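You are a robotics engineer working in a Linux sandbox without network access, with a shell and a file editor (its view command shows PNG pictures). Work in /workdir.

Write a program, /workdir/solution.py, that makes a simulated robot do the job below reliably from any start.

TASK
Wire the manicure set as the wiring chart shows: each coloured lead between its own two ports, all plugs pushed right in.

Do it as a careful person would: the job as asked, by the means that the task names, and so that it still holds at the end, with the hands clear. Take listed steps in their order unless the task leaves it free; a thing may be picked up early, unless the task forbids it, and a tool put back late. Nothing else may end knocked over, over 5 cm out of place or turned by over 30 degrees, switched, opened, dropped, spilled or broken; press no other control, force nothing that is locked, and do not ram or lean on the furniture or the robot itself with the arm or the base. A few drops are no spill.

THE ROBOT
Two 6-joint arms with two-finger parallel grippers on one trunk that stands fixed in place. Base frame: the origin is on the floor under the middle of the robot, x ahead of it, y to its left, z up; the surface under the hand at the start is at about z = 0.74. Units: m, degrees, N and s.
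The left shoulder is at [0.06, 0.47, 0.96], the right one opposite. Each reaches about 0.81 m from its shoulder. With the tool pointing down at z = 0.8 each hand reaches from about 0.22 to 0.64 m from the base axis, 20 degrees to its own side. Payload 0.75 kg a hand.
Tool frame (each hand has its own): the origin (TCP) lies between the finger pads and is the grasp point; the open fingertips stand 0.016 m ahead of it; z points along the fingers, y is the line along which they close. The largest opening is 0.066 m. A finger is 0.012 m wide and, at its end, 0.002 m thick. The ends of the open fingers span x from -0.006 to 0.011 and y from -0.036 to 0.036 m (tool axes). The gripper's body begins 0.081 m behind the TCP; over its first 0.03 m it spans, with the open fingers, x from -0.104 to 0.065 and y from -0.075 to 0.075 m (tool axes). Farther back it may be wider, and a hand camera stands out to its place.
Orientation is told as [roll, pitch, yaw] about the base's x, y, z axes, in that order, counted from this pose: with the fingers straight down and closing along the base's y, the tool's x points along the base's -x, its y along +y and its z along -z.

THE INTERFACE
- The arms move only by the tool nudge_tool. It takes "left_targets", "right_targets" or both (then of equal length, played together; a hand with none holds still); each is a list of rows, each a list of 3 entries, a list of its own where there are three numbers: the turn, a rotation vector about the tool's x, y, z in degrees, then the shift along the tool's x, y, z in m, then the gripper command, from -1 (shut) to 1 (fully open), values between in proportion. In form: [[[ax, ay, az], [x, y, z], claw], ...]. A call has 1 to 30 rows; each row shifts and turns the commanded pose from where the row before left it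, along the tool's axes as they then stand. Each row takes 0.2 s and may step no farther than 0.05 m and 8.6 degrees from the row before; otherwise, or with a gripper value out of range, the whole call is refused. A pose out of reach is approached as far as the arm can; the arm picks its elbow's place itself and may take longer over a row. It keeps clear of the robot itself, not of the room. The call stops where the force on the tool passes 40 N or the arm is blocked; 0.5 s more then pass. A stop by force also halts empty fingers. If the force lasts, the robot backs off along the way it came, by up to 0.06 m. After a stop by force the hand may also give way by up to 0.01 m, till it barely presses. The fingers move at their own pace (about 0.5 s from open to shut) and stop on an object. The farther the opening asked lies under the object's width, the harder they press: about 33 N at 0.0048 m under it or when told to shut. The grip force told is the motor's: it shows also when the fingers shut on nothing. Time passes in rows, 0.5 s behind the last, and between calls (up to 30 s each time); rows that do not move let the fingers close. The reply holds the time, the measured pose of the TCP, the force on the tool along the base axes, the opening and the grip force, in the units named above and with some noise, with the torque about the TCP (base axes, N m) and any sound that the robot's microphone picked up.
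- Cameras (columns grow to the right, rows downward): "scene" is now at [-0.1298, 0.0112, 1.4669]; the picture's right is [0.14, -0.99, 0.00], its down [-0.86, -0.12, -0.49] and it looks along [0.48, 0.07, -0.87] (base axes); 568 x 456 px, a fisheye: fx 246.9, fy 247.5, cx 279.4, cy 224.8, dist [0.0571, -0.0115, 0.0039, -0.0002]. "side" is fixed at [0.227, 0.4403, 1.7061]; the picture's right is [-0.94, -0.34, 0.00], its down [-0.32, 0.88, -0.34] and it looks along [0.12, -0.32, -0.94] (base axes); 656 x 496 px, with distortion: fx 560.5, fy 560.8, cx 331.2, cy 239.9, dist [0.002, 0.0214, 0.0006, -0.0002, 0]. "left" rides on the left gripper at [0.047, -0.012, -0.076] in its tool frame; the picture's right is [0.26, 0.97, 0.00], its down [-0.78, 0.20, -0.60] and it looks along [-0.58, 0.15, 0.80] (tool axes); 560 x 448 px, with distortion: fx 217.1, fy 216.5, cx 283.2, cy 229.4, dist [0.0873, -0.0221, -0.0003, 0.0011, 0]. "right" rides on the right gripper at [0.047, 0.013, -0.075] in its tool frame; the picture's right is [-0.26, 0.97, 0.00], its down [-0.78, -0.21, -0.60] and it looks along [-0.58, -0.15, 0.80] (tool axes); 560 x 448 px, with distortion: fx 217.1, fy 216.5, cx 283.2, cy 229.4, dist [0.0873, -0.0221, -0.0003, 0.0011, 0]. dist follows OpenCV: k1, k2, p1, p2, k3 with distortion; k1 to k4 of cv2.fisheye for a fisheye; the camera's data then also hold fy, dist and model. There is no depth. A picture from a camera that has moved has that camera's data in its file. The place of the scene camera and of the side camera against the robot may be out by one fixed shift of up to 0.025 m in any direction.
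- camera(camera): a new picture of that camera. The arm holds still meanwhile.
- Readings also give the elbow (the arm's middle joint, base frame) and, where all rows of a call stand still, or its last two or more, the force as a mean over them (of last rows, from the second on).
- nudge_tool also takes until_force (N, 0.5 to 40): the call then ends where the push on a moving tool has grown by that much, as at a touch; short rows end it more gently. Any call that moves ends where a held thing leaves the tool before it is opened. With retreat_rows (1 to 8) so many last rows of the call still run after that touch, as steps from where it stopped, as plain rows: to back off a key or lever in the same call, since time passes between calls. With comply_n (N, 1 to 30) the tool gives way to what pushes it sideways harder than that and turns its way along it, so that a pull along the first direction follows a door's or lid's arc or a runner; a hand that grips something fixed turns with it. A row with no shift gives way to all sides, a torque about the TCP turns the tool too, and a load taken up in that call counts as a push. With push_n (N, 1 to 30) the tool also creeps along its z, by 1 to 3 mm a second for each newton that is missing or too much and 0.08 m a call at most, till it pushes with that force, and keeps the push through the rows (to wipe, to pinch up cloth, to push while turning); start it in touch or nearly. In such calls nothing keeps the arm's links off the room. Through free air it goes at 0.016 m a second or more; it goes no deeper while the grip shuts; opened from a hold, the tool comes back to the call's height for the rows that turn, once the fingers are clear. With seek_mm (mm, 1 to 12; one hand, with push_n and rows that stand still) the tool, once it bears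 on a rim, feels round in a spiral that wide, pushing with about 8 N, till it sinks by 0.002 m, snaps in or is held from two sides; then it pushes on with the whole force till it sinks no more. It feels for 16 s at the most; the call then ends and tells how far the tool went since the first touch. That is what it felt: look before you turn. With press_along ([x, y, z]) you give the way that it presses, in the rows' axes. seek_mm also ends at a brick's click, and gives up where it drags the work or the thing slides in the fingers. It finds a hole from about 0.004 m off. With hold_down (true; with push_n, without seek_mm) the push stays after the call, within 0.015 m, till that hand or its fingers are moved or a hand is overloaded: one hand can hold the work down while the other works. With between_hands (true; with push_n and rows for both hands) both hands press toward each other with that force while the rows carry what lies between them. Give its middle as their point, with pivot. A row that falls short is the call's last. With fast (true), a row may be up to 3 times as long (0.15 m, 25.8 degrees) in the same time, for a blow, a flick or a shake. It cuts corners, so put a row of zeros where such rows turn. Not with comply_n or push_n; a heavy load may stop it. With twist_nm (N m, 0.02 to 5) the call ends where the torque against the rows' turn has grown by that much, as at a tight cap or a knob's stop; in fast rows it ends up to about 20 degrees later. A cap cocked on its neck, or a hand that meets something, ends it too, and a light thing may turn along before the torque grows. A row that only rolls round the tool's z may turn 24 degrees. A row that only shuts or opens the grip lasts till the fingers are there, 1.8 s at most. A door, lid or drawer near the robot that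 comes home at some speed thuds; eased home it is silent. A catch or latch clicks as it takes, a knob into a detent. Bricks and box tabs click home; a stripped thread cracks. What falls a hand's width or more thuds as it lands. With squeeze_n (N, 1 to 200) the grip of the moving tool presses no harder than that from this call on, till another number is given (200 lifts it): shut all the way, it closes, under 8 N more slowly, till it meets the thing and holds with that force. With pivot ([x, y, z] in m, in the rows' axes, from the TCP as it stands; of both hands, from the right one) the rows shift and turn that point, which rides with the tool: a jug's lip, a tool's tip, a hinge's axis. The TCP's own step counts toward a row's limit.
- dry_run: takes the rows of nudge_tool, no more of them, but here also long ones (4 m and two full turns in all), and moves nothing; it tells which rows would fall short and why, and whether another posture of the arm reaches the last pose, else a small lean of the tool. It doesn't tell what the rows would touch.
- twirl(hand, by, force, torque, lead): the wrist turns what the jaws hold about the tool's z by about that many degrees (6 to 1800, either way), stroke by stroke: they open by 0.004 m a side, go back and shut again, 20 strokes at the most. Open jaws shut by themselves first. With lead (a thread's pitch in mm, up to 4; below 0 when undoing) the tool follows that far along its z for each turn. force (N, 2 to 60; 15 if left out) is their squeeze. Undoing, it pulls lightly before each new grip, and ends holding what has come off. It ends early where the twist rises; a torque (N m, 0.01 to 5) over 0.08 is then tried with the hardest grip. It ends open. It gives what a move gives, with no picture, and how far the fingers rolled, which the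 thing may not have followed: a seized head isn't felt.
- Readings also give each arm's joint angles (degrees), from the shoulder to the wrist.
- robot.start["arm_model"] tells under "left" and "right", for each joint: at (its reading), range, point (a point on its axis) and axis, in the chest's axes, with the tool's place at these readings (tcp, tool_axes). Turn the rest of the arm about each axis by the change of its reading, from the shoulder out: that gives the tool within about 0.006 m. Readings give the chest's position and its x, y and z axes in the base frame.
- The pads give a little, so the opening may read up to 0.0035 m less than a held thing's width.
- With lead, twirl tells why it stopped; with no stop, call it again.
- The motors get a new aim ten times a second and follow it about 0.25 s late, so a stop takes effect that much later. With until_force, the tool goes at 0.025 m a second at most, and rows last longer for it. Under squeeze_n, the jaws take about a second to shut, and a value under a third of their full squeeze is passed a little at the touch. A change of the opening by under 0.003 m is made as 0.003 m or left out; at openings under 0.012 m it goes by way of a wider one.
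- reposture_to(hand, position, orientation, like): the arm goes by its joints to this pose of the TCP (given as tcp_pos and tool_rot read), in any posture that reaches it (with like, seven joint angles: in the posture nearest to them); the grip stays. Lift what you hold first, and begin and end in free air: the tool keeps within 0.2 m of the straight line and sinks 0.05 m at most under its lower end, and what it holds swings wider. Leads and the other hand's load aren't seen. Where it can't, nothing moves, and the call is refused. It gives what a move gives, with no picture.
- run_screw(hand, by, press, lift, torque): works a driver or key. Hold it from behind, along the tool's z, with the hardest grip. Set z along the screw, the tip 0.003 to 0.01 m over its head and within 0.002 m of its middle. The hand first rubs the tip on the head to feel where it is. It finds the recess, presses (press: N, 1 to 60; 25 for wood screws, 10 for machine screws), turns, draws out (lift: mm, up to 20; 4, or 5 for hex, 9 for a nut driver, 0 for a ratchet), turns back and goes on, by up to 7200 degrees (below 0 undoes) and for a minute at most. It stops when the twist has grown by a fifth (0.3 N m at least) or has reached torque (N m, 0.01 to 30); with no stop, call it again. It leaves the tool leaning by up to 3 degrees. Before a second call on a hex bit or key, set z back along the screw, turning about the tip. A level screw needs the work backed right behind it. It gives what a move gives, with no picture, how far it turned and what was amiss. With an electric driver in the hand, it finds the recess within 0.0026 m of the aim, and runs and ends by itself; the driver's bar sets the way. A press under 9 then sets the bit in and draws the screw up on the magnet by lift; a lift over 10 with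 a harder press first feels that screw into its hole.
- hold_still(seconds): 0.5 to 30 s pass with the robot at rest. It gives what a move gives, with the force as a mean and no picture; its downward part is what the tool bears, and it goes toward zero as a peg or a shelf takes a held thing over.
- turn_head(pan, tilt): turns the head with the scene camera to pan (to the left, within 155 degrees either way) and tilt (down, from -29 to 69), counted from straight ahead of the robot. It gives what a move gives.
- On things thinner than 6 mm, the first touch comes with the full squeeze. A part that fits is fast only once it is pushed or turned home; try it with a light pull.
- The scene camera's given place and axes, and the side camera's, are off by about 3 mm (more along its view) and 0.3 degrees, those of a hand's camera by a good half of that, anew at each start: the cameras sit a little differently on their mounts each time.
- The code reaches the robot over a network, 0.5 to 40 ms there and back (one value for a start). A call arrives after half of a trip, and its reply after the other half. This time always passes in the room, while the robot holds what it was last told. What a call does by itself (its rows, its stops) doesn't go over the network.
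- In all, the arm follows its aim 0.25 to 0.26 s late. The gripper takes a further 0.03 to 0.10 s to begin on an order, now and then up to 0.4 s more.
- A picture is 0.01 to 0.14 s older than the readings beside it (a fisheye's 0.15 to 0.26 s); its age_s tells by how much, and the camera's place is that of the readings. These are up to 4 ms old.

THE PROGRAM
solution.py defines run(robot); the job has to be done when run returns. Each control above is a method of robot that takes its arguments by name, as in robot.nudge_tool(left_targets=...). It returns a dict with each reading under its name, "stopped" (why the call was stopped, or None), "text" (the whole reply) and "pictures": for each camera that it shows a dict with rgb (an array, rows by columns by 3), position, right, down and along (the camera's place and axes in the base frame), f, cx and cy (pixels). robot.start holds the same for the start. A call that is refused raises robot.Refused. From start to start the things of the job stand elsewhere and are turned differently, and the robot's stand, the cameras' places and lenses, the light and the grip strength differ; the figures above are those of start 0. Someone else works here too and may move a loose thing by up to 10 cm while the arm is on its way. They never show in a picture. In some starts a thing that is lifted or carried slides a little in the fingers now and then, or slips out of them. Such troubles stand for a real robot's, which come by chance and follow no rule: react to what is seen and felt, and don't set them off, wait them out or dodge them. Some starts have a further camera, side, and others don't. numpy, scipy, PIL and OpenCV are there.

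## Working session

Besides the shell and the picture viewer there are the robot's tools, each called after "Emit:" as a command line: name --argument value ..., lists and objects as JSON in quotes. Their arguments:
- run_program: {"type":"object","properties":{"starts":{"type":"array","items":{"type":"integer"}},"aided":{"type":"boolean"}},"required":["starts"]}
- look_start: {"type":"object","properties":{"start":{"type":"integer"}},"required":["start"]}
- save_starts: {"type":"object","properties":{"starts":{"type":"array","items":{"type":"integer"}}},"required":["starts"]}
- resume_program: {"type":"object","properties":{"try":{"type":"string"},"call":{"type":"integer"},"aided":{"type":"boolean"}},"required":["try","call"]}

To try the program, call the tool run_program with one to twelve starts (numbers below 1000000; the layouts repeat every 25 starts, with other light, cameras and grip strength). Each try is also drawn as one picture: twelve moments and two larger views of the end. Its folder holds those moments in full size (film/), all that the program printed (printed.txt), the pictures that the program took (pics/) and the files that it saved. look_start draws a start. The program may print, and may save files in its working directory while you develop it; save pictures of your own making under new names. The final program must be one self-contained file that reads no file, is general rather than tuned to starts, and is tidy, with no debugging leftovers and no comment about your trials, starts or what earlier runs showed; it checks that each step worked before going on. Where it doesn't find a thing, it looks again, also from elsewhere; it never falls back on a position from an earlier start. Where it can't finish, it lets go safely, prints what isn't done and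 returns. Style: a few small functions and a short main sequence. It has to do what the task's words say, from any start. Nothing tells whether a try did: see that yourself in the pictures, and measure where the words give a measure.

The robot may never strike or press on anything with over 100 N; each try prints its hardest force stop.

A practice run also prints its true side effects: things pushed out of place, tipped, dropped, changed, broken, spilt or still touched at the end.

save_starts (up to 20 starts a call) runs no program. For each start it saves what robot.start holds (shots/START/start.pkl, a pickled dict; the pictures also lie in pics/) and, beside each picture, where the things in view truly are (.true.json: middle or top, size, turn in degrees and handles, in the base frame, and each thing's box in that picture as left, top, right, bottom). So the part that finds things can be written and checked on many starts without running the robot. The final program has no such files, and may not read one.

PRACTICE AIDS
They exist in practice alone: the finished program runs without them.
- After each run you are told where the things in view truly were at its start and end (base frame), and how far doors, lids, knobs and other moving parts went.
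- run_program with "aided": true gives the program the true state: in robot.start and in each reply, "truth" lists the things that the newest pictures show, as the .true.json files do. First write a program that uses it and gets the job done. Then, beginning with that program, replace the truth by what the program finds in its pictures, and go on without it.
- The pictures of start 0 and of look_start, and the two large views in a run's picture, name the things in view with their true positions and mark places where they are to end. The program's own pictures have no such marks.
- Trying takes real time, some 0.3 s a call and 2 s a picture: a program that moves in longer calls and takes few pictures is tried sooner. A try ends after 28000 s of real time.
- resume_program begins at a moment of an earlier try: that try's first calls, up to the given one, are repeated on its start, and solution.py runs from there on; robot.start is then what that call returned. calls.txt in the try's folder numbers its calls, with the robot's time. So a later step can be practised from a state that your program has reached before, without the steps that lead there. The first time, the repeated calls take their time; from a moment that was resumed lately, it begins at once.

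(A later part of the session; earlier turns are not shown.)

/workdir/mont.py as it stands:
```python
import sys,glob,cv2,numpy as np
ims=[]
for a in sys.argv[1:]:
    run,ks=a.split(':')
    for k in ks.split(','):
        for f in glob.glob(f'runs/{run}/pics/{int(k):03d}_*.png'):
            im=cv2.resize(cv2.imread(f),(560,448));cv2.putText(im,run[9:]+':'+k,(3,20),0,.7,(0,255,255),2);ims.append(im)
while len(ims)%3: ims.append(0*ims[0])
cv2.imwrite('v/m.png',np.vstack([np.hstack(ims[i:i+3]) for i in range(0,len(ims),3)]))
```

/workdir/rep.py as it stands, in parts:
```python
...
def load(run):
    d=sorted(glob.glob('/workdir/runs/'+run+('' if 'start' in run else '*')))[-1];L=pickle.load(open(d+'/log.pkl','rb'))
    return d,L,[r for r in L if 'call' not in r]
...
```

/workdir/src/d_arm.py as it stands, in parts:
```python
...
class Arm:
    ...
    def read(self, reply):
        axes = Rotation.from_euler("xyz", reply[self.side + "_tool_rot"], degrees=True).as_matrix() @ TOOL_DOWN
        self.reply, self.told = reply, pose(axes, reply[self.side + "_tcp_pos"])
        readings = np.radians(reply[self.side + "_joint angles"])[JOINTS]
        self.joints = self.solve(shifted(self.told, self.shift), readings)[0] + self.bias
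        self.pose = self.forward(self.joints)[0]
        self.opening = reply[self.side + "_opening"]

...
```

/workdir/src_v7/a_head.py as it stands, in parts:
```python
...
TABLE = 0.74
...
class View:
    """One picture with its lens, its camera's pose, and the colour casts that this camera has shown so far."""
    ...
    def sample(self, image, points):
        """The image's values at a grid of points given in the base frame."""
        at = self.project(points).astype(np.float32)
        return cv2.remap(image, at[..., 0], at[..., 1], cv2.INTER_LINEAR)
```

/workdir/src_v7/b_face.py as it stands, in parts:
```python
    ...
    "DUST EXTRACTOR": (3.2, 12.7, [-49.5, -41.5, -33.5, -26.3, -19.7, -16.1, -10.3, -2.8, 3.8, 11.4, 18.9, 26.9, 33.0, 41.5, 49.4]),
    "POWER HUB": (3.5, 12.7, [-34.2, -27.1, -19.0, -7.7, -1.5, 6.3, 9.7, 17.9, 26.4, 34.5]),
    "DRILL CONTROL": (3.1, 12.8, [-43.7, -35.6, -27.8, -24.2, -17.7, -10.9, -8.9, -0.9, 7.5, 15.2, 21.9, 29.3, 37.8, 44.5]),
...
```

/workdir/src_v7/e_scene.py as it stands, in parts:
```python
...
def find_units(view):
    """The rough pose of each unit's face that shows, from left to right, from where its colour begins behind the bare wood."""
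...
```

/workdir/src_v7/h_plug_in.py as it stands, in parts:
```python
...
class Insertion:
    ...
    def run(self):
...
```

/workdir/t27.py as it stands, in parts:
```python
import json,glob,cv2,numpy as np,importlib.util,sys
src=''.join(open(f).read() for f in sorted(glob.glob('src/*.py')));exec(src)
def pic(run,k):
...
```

Emit:
run_program --starts '[110,111,112,113,114,115,116,117,118,119,120,121]'

```text
start 110: the program ran to its end; ended at 624 s after 605 calls; force stops 13, the hardest at 50 N; side effects: none; picture: runs/030_start110/film.png
truly, at the start (base frame, m): yellow lead middle [0.305, 0.277, 0.742]; yellow plug middle [0.391, 0.474, 0.747], turned -75.0 degrees; yellow plug middle [0.479, 0.146, 0.747], turned -80.0 degrees; blue lead middle [0.316, 0.291, 0.743]; blue plug middle [0.389, 0.379, 0.747], turned -77.0 degrees; blue plug middle [0.42, 0.243, 0.747], turned -77.0 degrees; green lead middle [0.341, 0.151, 0.744]; green plug middle [0.441, 0.204, 0.747], turned -92.0 degrees; green plug middle [0.44, 0.093, 0.747], turned -91.0 degrees; red lead middle [0.289, -0.154, 0.743]; red plug middle [0.373, -0.077, 0.747], turned -76.0 degrees; red plug middle [0.399, -0.184, 0.747], turned -76.0 degrees; dust extractor middle [0.602, 0.331, 0.784], turned -88.0 degrees; nail lamp middle [0.578, 0.539, 0.816], turned -85.0 degrees; drill control middle [0.59, -0.076, 0.79], turned -83.0 degrees; power hub middle [0.598, 0.123, 0.783], turned -89.0 degrees
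truly, at the end (base frame, m): yellow lead middle [0.394, 0.28, 0.752]; yellow plug middle [0.512, 0.477, 0.78], turned -80.0 degrees; yellow plug middle [0.513, 0.118, 0.78], turned -89.0 degrees; blue lead middle [0.423, 0.232, 0.762]; blue plug middle [0.515, 0.292, 0.78], turned -88.0 degrees; blue plug middle [0.511, 0.178, 0.78], turned -88.0 degrees; green lead middle [0.419, -0.168, 0.759]; green plug middle [0.517, -0.113, 0.78], turned -91.0 degrees; green plug middle [0.514, -0.233, 0.78], turned -86.0 degrees; red lead middle [0.419, 0.011, 0.76]; red plug middle [0.515, 0.058, 0.78], turned -89.0 degrees; red plug middle [0.517, -0.033, 0.78], turned -89.0 degrees; nail lamp middle [0.592, 0.541, 0.816], turned -81.0 degrees; dust extractor middle [0.603, 0.331, 0.784], turned -88.0 degrees
All plugs are in.

start 111: the program ran to its end; ended at 502 s after 485 calls; force stops 6, the hardest at 40 N; side effects: none; picture: runs/030_start111/film.png
truly, at the start (base frame, m): yellow lead middle [0.241, 0.175, 0.72]; yellow plug middle [0.369, 0.337, 0.747], turned -91.0 degrees; yellow plug middle [0.359, 0.005, 0.747], turned -92.0 degrees; blue lead middle [0.297, 0.128, 0.743]; blue plug middle [0.368, 0.218, 0.747], turned -76.0 degrees; blue plug middle [0.401, 0.082, 0.747], turned -76.0 degrees; green lead middle [0.35, -0.062, 0.743]; green plug middle [0.449, 0.002, 0.747], turned -90.0 degrees; green plug middle [0.448, -0.108, 0.747], turned -90.0 degrees; red lead middle [0.333, -0.254, 0.743]; red plug middle [0.437, -0.21, 0.747], turned -96.0 degrees; red plug middle [0.426, -0.319, 0.747], turned -96.0 degrees; drill control middle [0.596, -0.178, 0.79], turned -89.0 degrees; power hub middle [0.595, 0.02, 0.783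], turned -87.0 degrees; handpiece dock middle [0.581, -0.335, 0.848], turned -97.0 degrees; dust extractor middle [0.571, 0.231, 0.784], turned -85.0 degrees
truly, at the end (base frame, m): yellow lead middle [0.39, 0.197, 0.754]; yellow plug middle [0.511, 0.014, 0.78], turned -89.0 degrees; blue lead middle [0.42, 0.122, 0.761]; blue plug middle [0.507, 0.074, 0.78], turned -87.0 degrees; green lead middle [0.416, -0.284, 0.76]; green plug middle [0.512, -0.219, 0.78], turned -90.0 degrees; green plug middle [0.514, -0.334, 0.78], turned -96.0 degrees; red lead middle [0.415, -0.091, 0.76]; red plug middle [0.515, -0.046, 0.78], turned -87.0 degrees; red plug middle [0.51, -0.139, 0.78], turned -88.0 degrees; nail lamp middle [0.606, 0.435, 0.816], turned -90.0 degrees; handpiece dock middle [0.603, -0.341, 0.848], turned -94.0 degrees; dust extractor middle [0.593, 0.236, 0.784], turned -80.0 degrees
All plugs are in.

start 112: the program ran to its end; ended at 1245 s after 854 calls; force stops 11, the hardest at 40 N; side effects: none; picture: runs/030_start112/film.png
truly, at the start (base frame, m): yellow lead middle [0.374, 0.391, 0.742]; yellow plug middle [0.489, 0.567, 0.747], turned -86.0 degrees; yellow plug middle [0.511, 0.227, 0.747], turned -87.0 degrees; blue lead middle [0.351, 0.336, 0.746]; blue plug middle [0.417, 0.431, 0.747], turned -70.0 degrees; blue plug middle [0.456, 0.304, 0.747], turned -69.0 degrees; green lead middle [0.351, 0.035, 0.744]; green plug middle [0.423, 0.124, 0.747], turned -68.0 degrees; green plug middle [0.463, 0.021, 0.747], turned -68.0 degrees; red lead middle [0.404, 0.043, 0.743]; red plug middle [0.512, 0.076, 0.747], turned -102.0 degrees; red plug middle [0.489, -0.031, 0.747], turned -102.0 degrees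; drill control middle [0.651, -0.043, 0.79], turned -90.0 degrees; handpiece dock middle [0.641, -0.201, 0.848], turned -98.0 degrees; power hub middle [0.655, 0.165, 0.783], turned -90.0 degrees
truly, at the end (base frame, m): yellow lead middle [0.432, 0.339, 0.754]; yellow plug middle [0.553, 0.52, 0.78], turned -87.0 degrees; yellow plug middle [0.566, 0.164, 0.78], turned -90.0 degrees; blue lead middle [0.477, 0.281, 0.762]; blue plug middle [0.567, 0.34, 0.78], turned -90.0 degrees; blue plug middle [0.566, 0.224, 0.779], turned -89.0 degrees; green lead middle [0.469, -0.134, 0.759]; green plug middle [0.566, -0.082, 0.78], turned -91.0 degrees; green plug middle [0.563, -0.198, 0.78], turned -97.0 degrees; red lead middle [0.545, 0.013, 0.794]; red plug middle [0.566, -0.004, 0.78], turned -86.0 degrees; red plug middle [0.566, 0.104, 0.78], turned 90.0 degrees; nail lamp middle [0.639, 0.575, 0.816], turned -86.0 degrees
Trouble: the drill control is not where it seemed to be
Trouble: the drill control is not where it seemed to be
Trouble: the drill control is not where it seemed to be
Trouble: the drill control is not where it seemed to be
Trouble: the drill control is not where it seemed to be
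Trouble: the drill control is not where it seemed to be
Trouble: the drill control is not where it seemed to be
Trouble: the plug is out of reach
Trouble: the plug is out of reach
Trouble: the drill control is not where it seemed to be
Trouble: the drill control is not where it seemed to be
Trouble: the drill control is not where it seemed to be
Trouble: the drill control is not where it seemed to be
Trouble: the drill control is not where it seemed to be
Trouble: the drill control is not where it seemed to be
Trouble: the drill control is not where it seemed to be
Trouble: the drill control is not where it seemed to be
Trouble: the drill control is not where it seemed to be
All plugs are in.

start 113: the program ran to its end; ended at 673 s after 596 calls; force stops 12, the hardest at 40 N; side effects: none; picture: runs/030_start113/film.png
truly, at the start (base frame, m): yellow lead middle [0.286, 0.385, 0.726]; yellow plug middle [0.453, 0.511, 0.747], turned -105.0 degrees; yellow plug middle [0.361, 0.188, 0.747], turned -104.0 degrees; blue lead middle [0.365, 0.341, 0.743]; blue plug middle [0.421, 0.44, 0.747], turned -67.0 degrees; blue plug middle [0.475, 0.311, 0.747], turned -67.0 degrees; green lead middle [0.369, 0.039, 0.743]; green plug middle [0.436, 0.128, 0.747], turned -64.0 degrees; green plug middle [0.484, 0.03, 0.747], turned -67.0 degrees; red lead middle [0.388, -0.082, 0.743]; red plug middle [0.502, -0.084, 0.747], turned -121.0 degrees; red plug middle [0.445, -0.178, 0.747], turned -121.0 degrees; handpiece dock middle [0.617, -0.175, 0.848], turned -90.0 degrees; drill control middle [0.655, -0.035, 0.79], turned -90.0 degrees; dust extractor middle [0.653, 0.383, 0.784], turned -89.0 degrees; power hub middle [0.644, 0.167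, 0.783], turned -95.0 degrees
truly, at the end (base frame, m): yellow lead middle [0.435, 0.352, 0.754]; yellow plug middle [0.563, 0.17, 0.78], turned -93.0 degrees; blue lead middle [0.475, 0.288, 0.763]; blue plug middle [0.566, 0.347, 0.78], turned -89.0 degrees; blue plug middle [0.565, 0.23, 0.78], turned -92.0 degrees; green lead middle [0.455, -0.12, 0.76]; green plug middle [0.566, -0.075, 0.78], turned -89.0 degrees; green plug middle [0.536, -0.181, 0.78], turned -91.0 degrees; red lead middle [0.48, 0.07, 0.775]; red plug middle [0.56, 0.11, 0.78], turned -95.0 degrees; red plug middle [0.566, 0.006, 0.78], turned 87.0 degrees; nail lamp middle [0.636, 0.612, 0.816], turned -77.0 degrees; dust extractor middle [0.654, 0.384, 0.784], turned -89.0 degrees
Trouble: the fingers did not close on the red plug
Trouble: the fingers did not close on the red plug
All plugs are in.

start 114: the program ran to its end; ended at 524 s after 506 calls; force stops 9, the hardest at 40 N; side effects: none; picture: runs/030_start114/film.png
truly, at the start (base frame, m): yellow lead middle [0.314, 0.357, 0.742]; yellow plug middle [0.443, 0.526, 0.747], turned -90.0 degrees; yellow plug middle [0.442, 0.186, 0.747], turned -90.0 degrees; blue lead middle [0.252, 0.275, 0.743]; blue plug middle [0.341, 0.346, 0.747], turned -90.0 degrees; blue plug middle [0.343, 0.206, 0.747], turned -88.0 degrees; green lead middle [0.297, 0.038, 0.743]; green plug middle [0.385, 0.109, 0.747], turned -80.0 degrees; green plug middle [0.404, 0.001, 0.747], turned -80.0 degrees; red lead middle [0.312, -0.178, 0.743]; red plug middle [0.409, -0.12, 0.747], turned -88.0 degrees; red plug middle [0.412, -0.23, 0.747], turned -88.0 degrees; drill control middle [0.576, -0.085, 0.79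], turned -91.0 degrees; power hub middle [0.573, 0.122, 0.783], turned -86.0 degrees; handpiece dock middle [0.586, -0.221, 0.848], turned -92.0 degrees; dust extractor middle [0.605, 0.325, 0.784], turned -90.0 degrees
truly, at the end (base frame, m): yellow lead middle [0.38, 0.301, 0.752]; yellow plug middle [0.492, 0.49, 0.78], turned -94.0 degrees; yellow plug middle [0.508, 0.114, 0.78], turned -84.0 degrees; blue lead middle [0.42, 0.229, 0.763]; blue plug middle [0.517, 0.289, 0.78], turned -90.0 degrees; blue plug middle [0.502, 0.173, 0.78], turned -83.0 degrees; green lead middle [0.412, -0.167, 0.76]; green plug middle [0.513, -0.126, 0.78], turned -94.0 degrees; green plug middle [0.504, -0.22, 0.78], turned -92.0 degrees; red lead middle [0.418, -0.001, 0.759]; red plug middle [0.514, 0.054, 0.78], turned -86.0 degrees; red plug middle [0.516, -0.048, 0.78], turned -89.0 degrees; nail lamp middle [0.585, 0.533, 0.816], turned -94.0 degrees; dust extractor middle [0.606, 0.325, 0.784], turned -90.0 degrees
All plugs are in.

start 115: the program ran to its end; ended at 469 s after 449 calls; force stops 6, the hardest at 44 N; side effects: none; picture: runs/030_start115/film.png
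truly, at the start (base frame, m): yellow lead middle [0.291, 0.254, 0.742]; yellow plug middle [0.354, 0.458, 0.747], turned -70.0 degrees; yellow plug middle [0.47, 0.138, 0.747], turned -70.0 degrees; blue lead middle [0.332, 0.262, 0.743]; blue plug middle [0.429, 0.323, 0.747], turned -96.0 degrees; blue plug middle [0.414, 0.183, 0.747], turned -96.0 degrees; green lead middle [0.32, -0.024, 0.744]; green plug middle [0.429, 0.001, 0.747], turned -107.0 degrees; green plug middle [0.401, -0.104, 0.747], turned -105.0 degrees; red lead middle [0.305, -0.125, 0.743]; red plug middle [0.391, -0.051, 0.747], turned -83.0 degrees; red plug middle [0.414, -0.161, 0.747], turned -79.0 degrees; drill control middle [0.605, -0.135, 0.79], turned -90.0 degrees; power hub middle [0.591, 0.065, 0.783], turned -92.0 degrees; handpiece dock middle [0.591, -0.287, 0.848], turned -96.0 degrees; dust extractor middle [0.573, 0.276, 0.784], turned -94.0 degrees
truly, at the end (base frame, m): yellow lead middle [0.384, 0.254, 0.753]; yellow plug middle [0.507, 0.436, 0.78], turned -91.0 degrees; yellow plug middle [0.512, 0.069, 0.78], turned -93.0 degrees; blue lead middle [0.41, 0.183, 0.761]; blue plug middle [0.514, 0.128, 0.78], turned -91.0 degrees; green lead middle [0.418, -0.225, 0.76]; green plug middle [0.517, -0.175, 0.78], turned -90.0 degrees; green plug middle [0.514, -0.281, 0.78], turned -95.0 degrees; red lead middle [0.416, -0.042, 0.767]; red plug middle [0.517, -0.095, 0.78], turned 91.0 degrees; red plug middle [0.509, 0.01, 0.78], turned 86.0 degrees; nail lamp middle [0.597, 0.485, 0.816], turned -91.0 degrees; dust extractor middle [0.574, 0.276, 0.784], turned -94.0 degrees; handpiece dock middle [0.602, -0.289, 0.848], turned -95.0 degrees
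All plugs are in.

start 116: the program ran to its end; ended at 515 s after 480 calls; force stops 8, the hardest at 40 N; side effects: none; picture: runs/030_start116/film.png
truly, at the start (base frame, m): yellow lead middle [0.326, 0.316, 0.742]; yellow plug middle [0.444, 0.493, 0.747], turned -84.0 degrees; yellow plug middle [0.467, 0.154, 0.747], turned -86.0 degrees; blue lead middle [0.327, 0.362, 0.745]; blue plug middle [0.442, 0.392, 0.747], turned -110.0 degrees; blue plug middle [0.381, 0.266, 0.747], turned -110.0 degrees; green lead middle [0.311, 0.021, 0.743]; green plug middle [0.412, 0.072, 0.747], turned -92.0 degrees; green plug middle [0.408, -0.037, 0.747], turned -92.0 degrees; red lead middle [0.363, -0.121, 0.743]; red plug middle [0.467, -0.076, 0.747], turned -96.0 degrees; red plug middle [0.456, -0.186, 0.747], turned -96.0 degrees; drill control middle [0.599, -0.083, 0.791], turned -95.0 degrees; power hub middle [0.605, 0.115, 0.783], turned -90.0 degrees; handpiece dock middle [0.592, -0.239, 0.848], turned -97.0 degrees; dust extractor middle [0.584, 0.33, 0.784], turned -87.0 degrees
truly, at the end (base frame, m): yellow lead middle [0.38, 0.291, 0.753]; yellow plug middle [0.494, 0.488, 0.78], turned -82.0 degrees; yellow plug middle [0.517, 0.115, 0.78], turned -90.0 degrees; blue lead middle [0.419, 0.225, 0.762]; blue plug middle [0.501, 0.288, 0.78], turned -86.0 degrees; blue plug middle [0.517, 0.175, 0.78], turned -90.0 degrees; green lead middle [0.415, -0.17, 0.76]; green plug middle [0.507, -0.114, 0.78], turned -95.0 degrees; green plug middle [0.514, -0.235, 0.78], turned -96.0 degrees; red lead middle [0.418, 0.014, 0.759]; red plug middle [0.517, 0.055, 0.78], turned -90.0 degrees; red plug middle [0.514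, -0.035, 0.78], turned -95.0 degrees; nail lamp middle [0.576, 0.549, 0.816], turned -82.0 degrees; dust extractor middle [0.587, 0.33, 0.784], turned -86.0 degrees; handpiece dock middle [0.603, -0.243, 0.848], turned -95.0 degrees
All plugs are in.

start 117: the program ran to its end; ended at 516 s after 493 calls; force stops 8, the hardest at 40 N; side effects: none; picture: runs/030_start117/film.png
truly, at the start (base frame, m): yellow lead middle [0.308, 0.329, 0.739]; yellow plug middle [0.478, 0.458, 0.747], turned -106.0 degrees; yellow plug middle [0.386, 0.131, 0.747], turned -106.0 degrees; blue lead middle [0.325, 0.239, 0.743]; blue plug middle [0.405, 0.321, 0.747], turned -82.0 degrees; blue plug middle [0.424, 0.182, 0.747], turned -82.0 degrees; green lead middle [0.4, -0.058, 0.743]; green plug middle [0.445, 0.046, 0.747], turned -53.0 degrees; green plug middle [0.512, -0.042, 0.747], turned -53.0 degrees; red lead middle [0.306, -0.125, 0.742]; red plug middle [0.41, -0.08, 0.747], turned -95.0 degrees; red plug middle [0.4, -0.189, 0.747], turned -95.0 degrees; drill control middle [0.655, -0.085, 0.79], turned -90.0 degrees; handpiece dock middle [0.63, -0.237, 0.848], turned -96.0 degrees; dust extractor middle [0.655, 0.325, 0.784], turned -90.0 degrees; power hub middle [0.648, 0.124, 0.783], turned -86.0 degrees
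truly, at the end (base frame, m): yellow lead middle [0.439, 0.297, 0.753]; yellow plug middle [0.56, 0.117, 0.78], turned -86.0 degrees; blue lead middle [0.472, 0.231, 0.759]; blue plug middle [0.566, 0.289, 0.779], turned -90.0 degrees; blue plug middle [0.555, 0.176, 0.78], turned -85.0 degrees; green lead middle [0.47, -0.179, 0.76]; green plug middle [0.567, -0.124, 0.78], turned -90.0 degrees; green plug middle [0.565, -0.24, 0.78], turned -94.0 degrees; red lead middle [0.468, 0.005, 0.769]; red plug middle [0.566, -0.045, 0.78], turned 91.0 degrees; red plug middle [0.564, 0.057, 0.78], turned 93.0 degrees; nail lamp middle [0.651, 0.542, 0.816], turned -87.0 degrees
Trouble: the fingers did not close on the yellow plug
All plugs are in.

start 118: the program ran to its end; ended at 479 s after 457 calls; force stops 5, the hardest at 42 N; side effects: none; picture: runs/030_start118/film.png
truly, at the start (base frame, m): yellow lead middle [0.28, 0.212, 0.743]; yellow plug middle [0.417, 0.375, 0.747], turned -93.0 degrees; yellow plug middle [0.4, 0.036, 0.747], turned -93.0 degrees; blue lead middle [0.301, 0.132, 0.743]; blue plug middle [0.344, 0.238, 0.747], turned -60.0 degrees; blue plug middle [0.414, 0.117, 0.747], turned -59.0 degrees; green lead middle [0.28, -0.006, 0.743]; green plug middle [0.348, 0.088, 0.747], turned -60.0 degrees; green plug middle [0.39, -0.01, 0.747], turned -66.0 degrees; red lead middle [0.325, -0.178, 0.743]; red plug middle [0.437, -0.194, 0.747], turned -127.0 degrees; red plug middle [0.37, -0.281, 0.747], turned -127.0 degrees; dust extractor middle [0.552, 0.219, 0.784], turned -93.0 degrees; power hub middle [0.529, 0.019, 0.783], turned -90.0 degrees; drill control middle [0.555, -0.185, 0.79], turned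 -90.0 degrees; nail lamp middle [0.545, 0.449, 0.816], turned -86.0 degrees
truly, at the end (base frame, m): yellow lead middle [0.329, 0.202, 0.753]; yellow plug middle [0.443, 0.017, 0.78], turned -90.0 degrees; blue lead middle [0.365, 0.126, 0.758]; blue plug middle [0.462, 0.186, 0.779], turned -91.0 degrees; blue plug middle [0.442, 0.077, 0.78], turned -89.0 degrees; green lead middle [0.365, -0.263, 0.759]; green plug middle [0.467, -0.225, 0.78], turned -90.0 degrees; green plug middle [0.454, -0.335, 0.78], turned -103.0 degrees; red lead middle [0.358, -0.1, 0.77]; red plug middle [0.466, -0.145, 0.78], turned 90.0 degrees; red plug middle [0.444, -0.043, 0.78], turned 90.0 degrees; nail lamp middle [0.547, 0.449, 0.816], turned -86.0 degrees; handpiece dock middle [0.54, -0.356, 0.848], turned -103.0 degrees; dust extractor middle [0.553, 0.218, 0.784], turned -92.0 degrees
All plugs are in.

start 119: the program ran to its end; ended at 475 s after 459 calls; force stops 4, the hardest at 43 N; side effects: none; picture: runs/030_start119/film.png
truly, at the start (base frame, m): yellow lead middle [0.241, 0.102, 0.72]; yellow plug middle [0.375, 0.258, 0.747], turned -94.0 degrees; yellow plug middle [0.351, -0.078, 0.747], turned -97.0 degrees; blue lead middle [0.316, 0.182, 0.743]; blue plug middle [0.425, 0.218, 0.747], turned -110.0 degrees; blue plug middle [0.378, 0.086, 0.747], turned -110.0 degrees; green lead middle [0.32, -0.115, 0.743]; green plug middle [0.389, -0.026, 0.747], turned -68.0 degrees; green plug middle [0.433, -0.127, 0.747], turned -67.0 degrees; red lead middle [0.285, -0.242, 0.743]; red plug middle [0.389, -0.196, 0.747], turned -95.0 degrees; red plug middle [0.379, -0.305, 0.747], turned -95.0 degrees; drill control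 middle [0.591, -0.189, 0.79], turned -93.0 degrees; dust extractor middle [0.585, 0.234, 0.784], turned -87.0 degrees; power hub middle [0.593, 0.023, 0.783], turned -89.0 degrees; handpiece dock middle [0.561, -0.337, 0.848], turned -93.0 degrees
truly, at the end (base frame, m): yellow lead middle [0.388, 0.2, 0.756]; yellow plug middle [0.513, 0.389, 0.78], turned -84.0 degrees; yellow plug middle [0.514, 0.021, 0.78], turned -89.0 degrees; blue lead middle [0.423, 0.135, 0.764]; blue plug middle [0.513, 0.197, 0.78], turned -86.0 degrees; blue plug middle [0.512, 0.081, 0.78], turned -87.0 degrees; green lead middle [0.397, -0.266, 0.759]; green plug middle [0.51, -0.225, 0.78], turned -94.0 degrees; red lead middle [0.418, -0.09, 0.76]; red plug middle [0.516, -0.04, 0.78], turned -86.0 degrees; red plug middle [0.515, -0.145, 0.78], turned -93.0 degrees; handpiece dock middle [0.563, -0.337, 0.848], turned -93.0 degrees; nail lamp middle [0.596, 0.449, 0.816], turned -83.0 degrees; dust extractor middle [0.6, 0.239, 0.784], turned -85.0 degrees
All plugs are in.

start 120: the program ran to its end; ended at 484 s after 468 calls; force stops 13, the hardest at 43 N; side effects: none; picture: runs/030_start120/film.png
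truly, at the start (base frame, m): yellow lead middle [0.249, 0.244, 0.726]; yellow plug middle [0.39, 0.396, 0.747], turned -95.0 degrees; yellow plug middle [0.36, 0.064, 0.747], turned -96.0 degrees; blue lead middle [0.336, 0.235, 0.743]; blue plug middle [0.445, 0.269, 0.747], turned -111.0 degrees; blue plug middle [0.396, 0.138, 0.747], turned -111.0 degrees; green lead middle [0.338, -0.041, 0.743]; green plug middle [0.438, 0.012, 0.747], turned -91.0 degrees; green plug middle [0.436, -0.097, 0.747], turned -91.0 degrees; red lead middle [0.27, -0.17, 0.743]; red plug middle [0.381, -0.145, 0.747], turned -107.0 degrees; red plug middle [0.349, -0.251, 0.747], turned -107.0 degrees; dust extractor middle [0.58, 0.284, 0.784], turned -85.0 degrees; nail lamp middle [0.605, 0.485, 0.816], turned -90.0 degrees; drill control middle [0.587, -0.142, 0.79], turned -86.0 degrees; power hub middle [0.583, 0.068, 0.783], turned -83.0 degrees
truly, at the end (base frame, m): yellow lead middle [0.385, 0.238, 0.753]; yellow plug middle [0.516, 0.435, 0.779], turned -90.0 degrees; yellow plug middle [0.494, 0.057, 0.78], turned -84.0 degrees; blue lead middle [0.411, 0.174, 0.761]; blue plug middle [0.512, 0.242, 0.78], turned -82.0 degrees; blue plug middle [0.487, 0.117, 0.78], turned -82.0 degrees; green lead middle [0.413, -0.242, 0.76]; green plug middle [0.507, -0.189, 0.78], turned -87.0 degrees; green plug middle [0.512, -0.299, 0.78], turned -102.0 degrees; red lead middle [0.405, -0.062, 0.76]; red plug middle [0.502, -0.002, 0.78], turned -83.0 degrees; red plug middle [0.501, -0.11, 0.78], turned -85.0 degrees; nail lamp middle [0.606, 0.485, 0.816], turned -90.0 degrees; dust extractor middle [0.596, 0.288, 0.784], turned -83.0 degrees; handpiece dock middle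 [0.6, -0.316, 0.848], turned -101.0 degrees
All plugs are in.

start 121: the program ran to its end; ended at 502 s after 464 calls; force stops 8, the hardest at 43 N; side effects: none; picture: runs/030_start121/film.png
truly, at the start (base frame, m): yellow lead middle [0.315, 0.147, 0.743]; yellow plug middle [0.423, 0.303, 0.747], turned -84.0 degrees; yellow plug middle [0.458, -0.035, 0.747], turned -84.0 degrees; blue lead middle [0.34, 0.276, 0.743]; blue plug middle [0.433, 0.341, 0.747], turned -93.0 degrees; blue plug middle [0.426, 0.202, 0.747], turned -93.0 degrees; green lead middle [0.29, 0.025, 0.743]; green plug middle [0.395, 0.069, 0.747], turned -96.0 degrees; green plug middle [0.383, -0.04, 0.747], turned -96.0 degrees; red lead middle [0.254, -0.178, 0.742]; red plug middle [0.345, -0.111, 0.747], turned -82.0 degrees; red plug middle [0.359, -0.219, 0.747], turned -82.0 degrees; drill control middle [0.583, -0.136, 0.79], turned -85.0 degrees; power hub middle [0.592, 0.07, 0.783], turned -82.0 degrees; handpiece dock middle [0.575, -0.306, 0.848], turned -98.0 degrees; dust extractor middle [0.605, 0.275, 0.784], turned -90.0 degrees
truly, at the end (base frame, m): yellow lead middle [0.391, 0.26, 0.753]; yellow plug middle [0.509, 0.064, 0.78], turned -85.0 degrees; blue lead middle [0.421, 0.179, 0.762]; blue plug middle [0.516, 0.239, 0.78], turned -90.0 degrees; blue plug middle [0.504, 0.123, 0.78], turned -84.0 degrees; green lead middle [0.4, -0.235, 0.76]; green plug middle [0.5, -0.181, 0.78], turned -87.0 degrees; green plug middle [0.493, -0.296, 0.78], turned -98.0 degrees; red lead middle [0.408, -0.047, 0.761]; red plug middle [0.514, 0.004, 0.78], turned -85.0 degrees; red plug middle [0.495, -0.101, 0.78], turned -85.0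 degrees; nail lamp middle [0.602, 0.48, 0.816], turned -87.0 degrees; handpiece dock middle [0.581, -0.308, 0.848], turned -98.0 degrees; dust extractor middle [0.606, 0.275, 0.784], turned -90.0 degrees
All plugs are in.
```

```bash
cd /workdir; cat > tops.py <<'E'
import json,glob,cv2,numpy as np,sys
exec(''.join(open(f).read() for f in sorted(glob.glob('src/*.py'))))
def pic(f):
    j=json.load(open(f[:-4]+'.json'));j['rgb']=cv2.imread(f)[...,::-1].copy();return j
if __name__=='__main__':
  ims=[]
  for a in sys.argv[1:]:
    run,*rng=a.split(':');fs=sorted(glob.glob(f'runs/{run}/pics/*_scene.png'))[1:]
    y0=find_units(View(pic(fs[0])))['POWER HUB'][1,3]
    for f in fs[slice(*map(int,rng)) if rng else slice(None)]:
        v=View(pic(f));x,y=np.mgrid[0.72:0.2:-0.0022,y0+.3:y0-.65:-0.0022]
        im=v.sample(v.rgb,np.dstack([x,y,0*x+TABLE+.005])).copy();cv2.putText(im,run[9:]+':'+f.split('/')[-1][:3],(5,225),0,.6,(255,255,0),2);ims.append(im[...,::-1])
  while len(ims)%4: ims.append(0*ims[0])
  cv2.imwrite('v/g1.png',np.vstack([np.hstack(ims[i:i+4]) for i in range(0,len(ims),4)]))
E
python tops.py 030_start112:4:24; ls runs/030_start112/pics | grep png | sed 's/.png//; s/_scene/S/; s/_left/l/; s/_right/r/' | tr '\n' ' ' | cut -c350-
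```

```text
228S 230r 233r 239r 252S 254S 256r 258r 261r 267r 271r 273r 275r 277r 279r 281r 287r 294r 298r 302r 306S 308r 310r 314r 319r 323r 325r 327r 329r 331r 334r 339r 346r 350r 354S 356r 359r 367r 380S 382S 384l 386l 389l 395l 399l 401l 403l 405l 407l 409l 414l 421l 425l 428S 430r 433r 436r 442r 446r 448r 450r 452r 454r 456r 461r 470r 473r 475r 477r 479r 484r 492r 496r 500r 503r 505r 508r 510r 515r 524r 528r 530r 534S 536l 539l 542r 545r 549r 551r 554S 556l 559l 562r 565r 568r 571r 574S 576l 579l 582r 585r 588r 590r 594S 596l 599l 602r 605r 608r 610r 614S 616l 619l 622r 625r 628r 630r 634S 636l 638l 640l 642l 644l 647r 649r 651r 653r 656S 658l 661l 664r 667r 670r 672r 676S 678l 681l 684r 687r 690S 692l 695l 698r 701r 704S 706r 708r 711S 713l 716l 719r 722r 725r 727r 730S 732l 735l 738r 741r 744r 746r 749S 751l 753l 755l 757l 759l 762r 764r 766r 768r 771S 773l 776l 779r 782r 785r 787r 790S 792l 795l 798r 801r 804r 806r 809S 811l 814l 817r 820r 823r 825r 828S 830l 833l 836r 839r 842r 844r 847S 849l 852l 855r 858r 861r 863r 866S 868l 871l 874r 877r 880r 882r 885S 887l 889l 891l 893l 895l 898r 900r 902r 
```

View /workdir/v/g1.png

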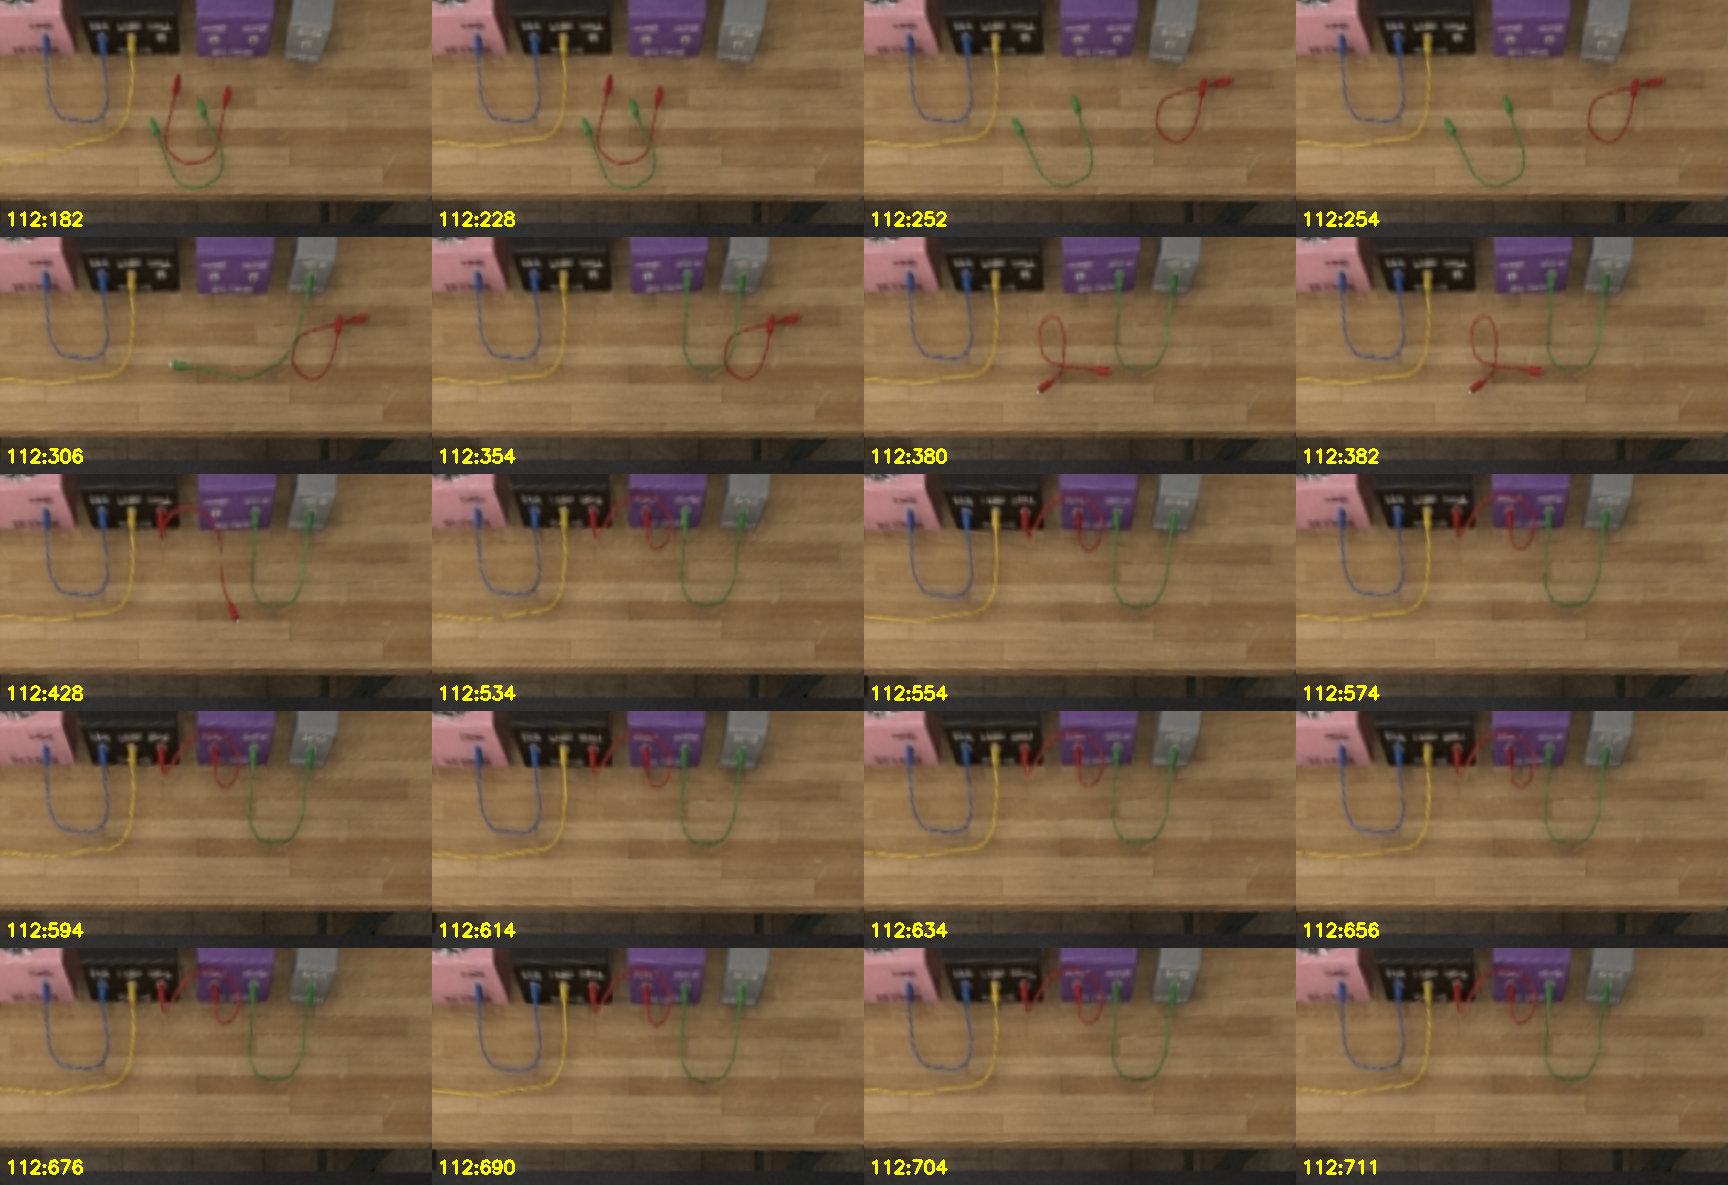

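```bash
cd /workdir; python mont.py 030_start112:528,530,549,551,895,898
```

```text
(no output)
```

View /workdir/v/m.png

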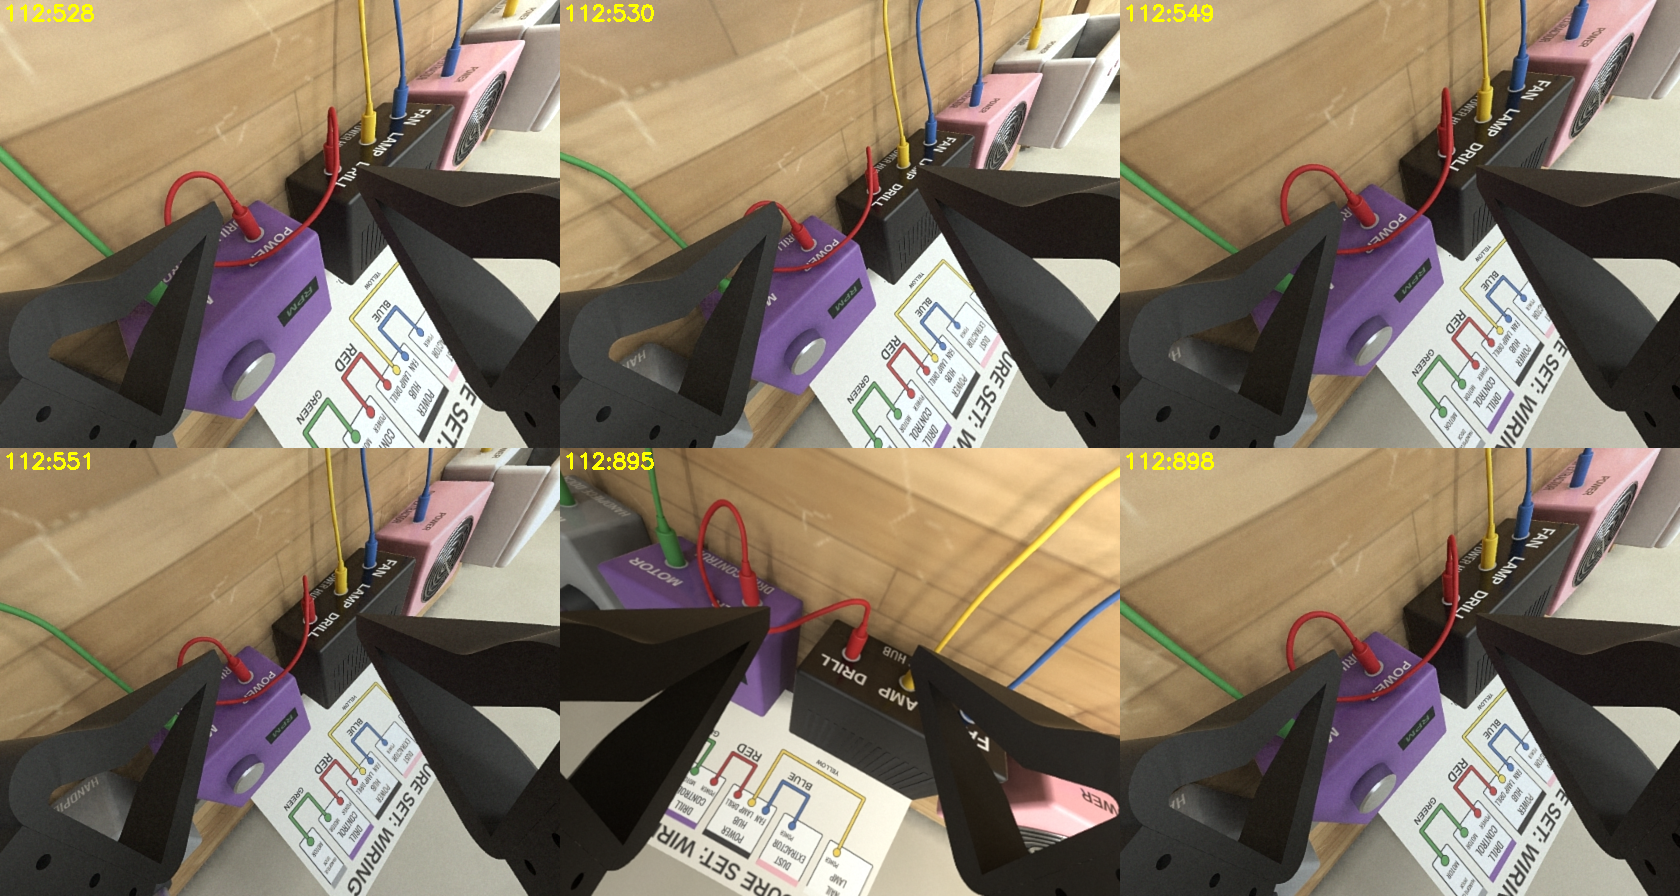

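```bash
cd /workdir; for r in 113 117 110; do ls runs/030_start$r/pics | grep png | sed 's/.png//; s/_scene/S/; s/_left/l/; s/_right/r/' | tr '\n' ' '; echo; echo; done; python tops.py 030_start113:4 030_start117:0:6
```

```text
000l 000r 000S 000_side 005S 007l 010l 012l 015l 017l 021r 024r 026r 028r 032S 035l 037l 041l 046l 051l 053l 055l 058l 060l 062l 068l 074l 079l 083S 086l 088l 092l 097l 102l 104l 106l 108l 111l 113l 118l 123l 127l 134l 143l 148l 152l 156S 158l 161l 164l 169l 174l 176l 178l 180l 182l 184l 190l 198l 204l 208l 212S 214l 216l 219l 225l 229l 231l 233l 235l 238l 240l 245l 251l 256l 260l 263S 265r 268r 275r 287S 289S 291r 293r 296r 302r 306r 308r 310r 312r 314r 316r 322r 329r 333r 336S 338r 340r 343r 349r 353r 355r 357r 359r 361r 363r 368r 374r 378r 381S 383r 386r 391r 403S 405S 407l 409l 412l 417l 422l 424l 426l 428l 430l 432l 437l 444l 448l 452S 454l 456l 459l 471S 473l 475l 478l 490S 492l 495l 498r 501r 505l 507l 510l 518l 522l 524l 526l 528l 530l 532l 538l 546l 549l 553l 556S 558l 560l 562l 564l 566l 569r 571r 573r 577S 579l 581l 584l 589l 593l 595l 597l 599l 601l 603l 608l 616l 620l 623S 625l 627l 629l 631l 633l 636r 638r 640r 

000l 000r 000S 000_side 005S 007l 010l 012l 015l 017l 021r 023r 026r 028r 030r 034S 037l 039l 043l 048l 053l 055l 057l 059l 062l 064l 069l 077l 082l 086S 089l 091l 094l 100l 105l 107l 109l 111l 113l 116l 121l 127l 131l 135S 137l 140l 143l 149l 153l 155l 157l 160l 162l 164l 169l 172l 175l 177l 179l 184l 191l 195l 199S 201l 203l 206l 220S 222l 224l 227l 233l 237l 239l 241l 243l 246l 248l 253l 258l 265l 269l 272S 274r 277r 284r 296S 298S 300r 302r 305r 311r 315r 317r 319r 321r 323r 325r 330r 338r 341r 345r 349r 353S 355r 357r 360r 366r 370r 372r 374r 376r 378r 380r 385r 390r 394r 397S 399r 402r 410r 422S 424S 426l 428l 431l 436l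 440l 442l 444l 447l 449l 451l 456l 462l 466l 469S 471r 473r 476r 481r 485r 487r 489r 492r 494r 496r 502r 508r 512r 515S 517l 519l 521l 523l 525l 528r 530r 533r 

000l 000r 000S 000_side 005S 007l 010l 012l 015l 017l 021r 023r 026r 028r 030r 034S 037l 039l 043l 048l 053l 055l 057l 059l 062l 064l 069l 076l 081l 084S 086l 089l 092l 098l 102l 105l 107l 109l 111l 113l 119l 126l 130l 134S 136l 139l 142l 148l 152l 154l 156l 159l 161l 163l 168l 177l 181l 184l 187l 189l 191l 197l 205l 209l 213S 215l 217l 220l 226l 230l 232l 234l 237l 239l 241l 246l 252l 257l 261l 264S 266r 269r 276r 288S 290S 292r 295l 299l 304l 312r 314r 317r 324r 328r 330r 332r 334r 336r 338r 344r 351r 355r 359r 363S 365r 367r 370r 379r 383r 385r 387r 389r 391r 393r 399r 405r 409r 412S 414r 417r 422r 434S 436S 438l 440l 443l 448l 452l 454l 456l 459l 461l 463l 468l 475l 479l 482S 484r 486r 489r 494r 498r 500r 502r 504r 507r 509r 514r 522r 526r 530r 533r 535r 537r 539r 545r 554r 558r 562r 565S 567l 569l 571l 573l 575l 578r 580r 582r 586S 588l 591l 594l 597r 600l 607l 615l 619l 623l 627l 630S 632l 634l 636l 638l 640l 643r 645r 647r 
```

View /workdir/v/g1.png

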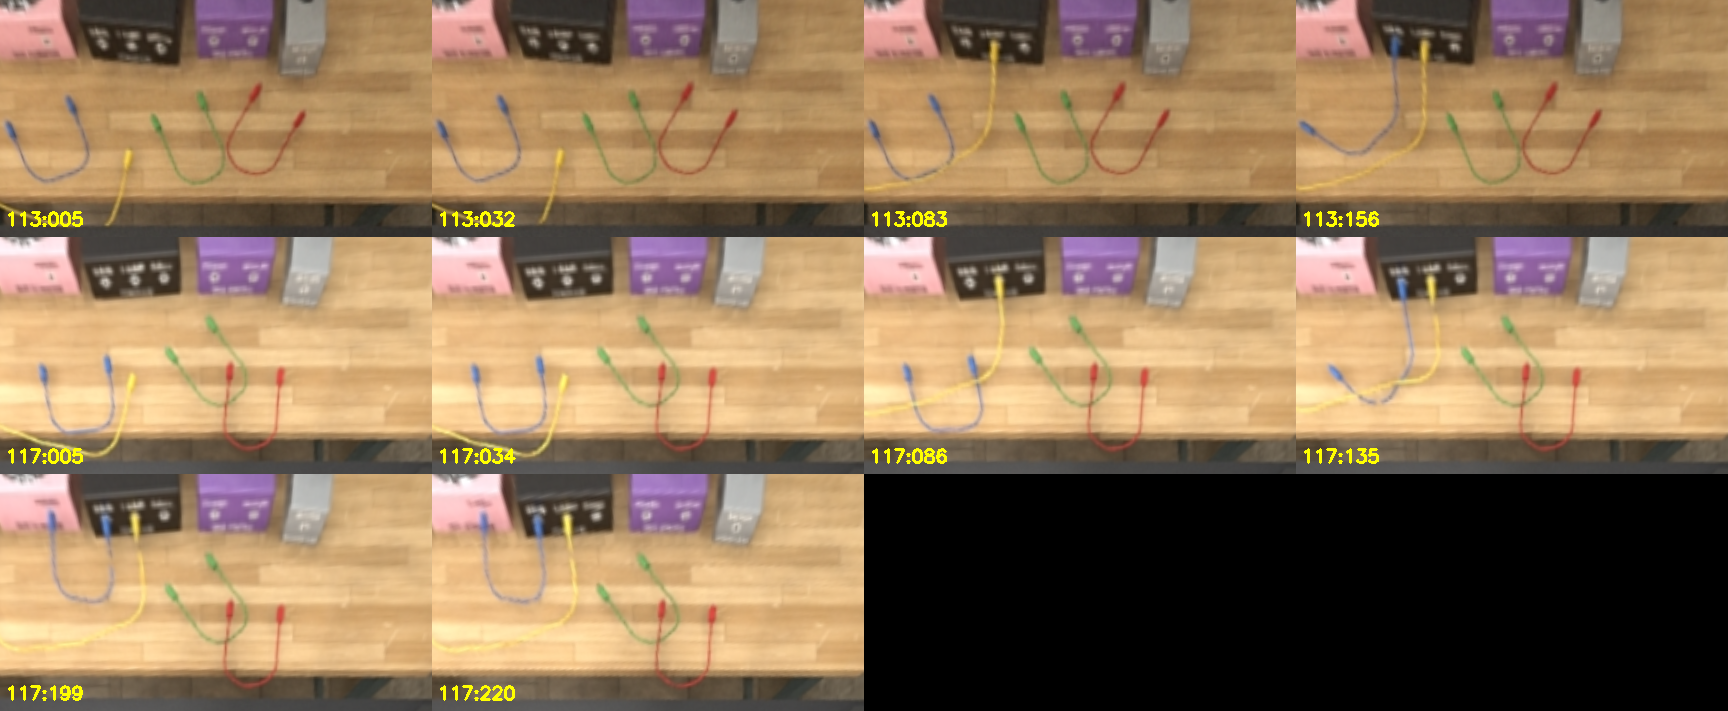

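```bash
cd /workdir; python mont.py 030_start113:459,478,510 030_start117:203,206,227; cp v/m.png v/m1.png; python tops.py 030_start113:10:99 030_start110:11:99
```

```text
(no output)
```

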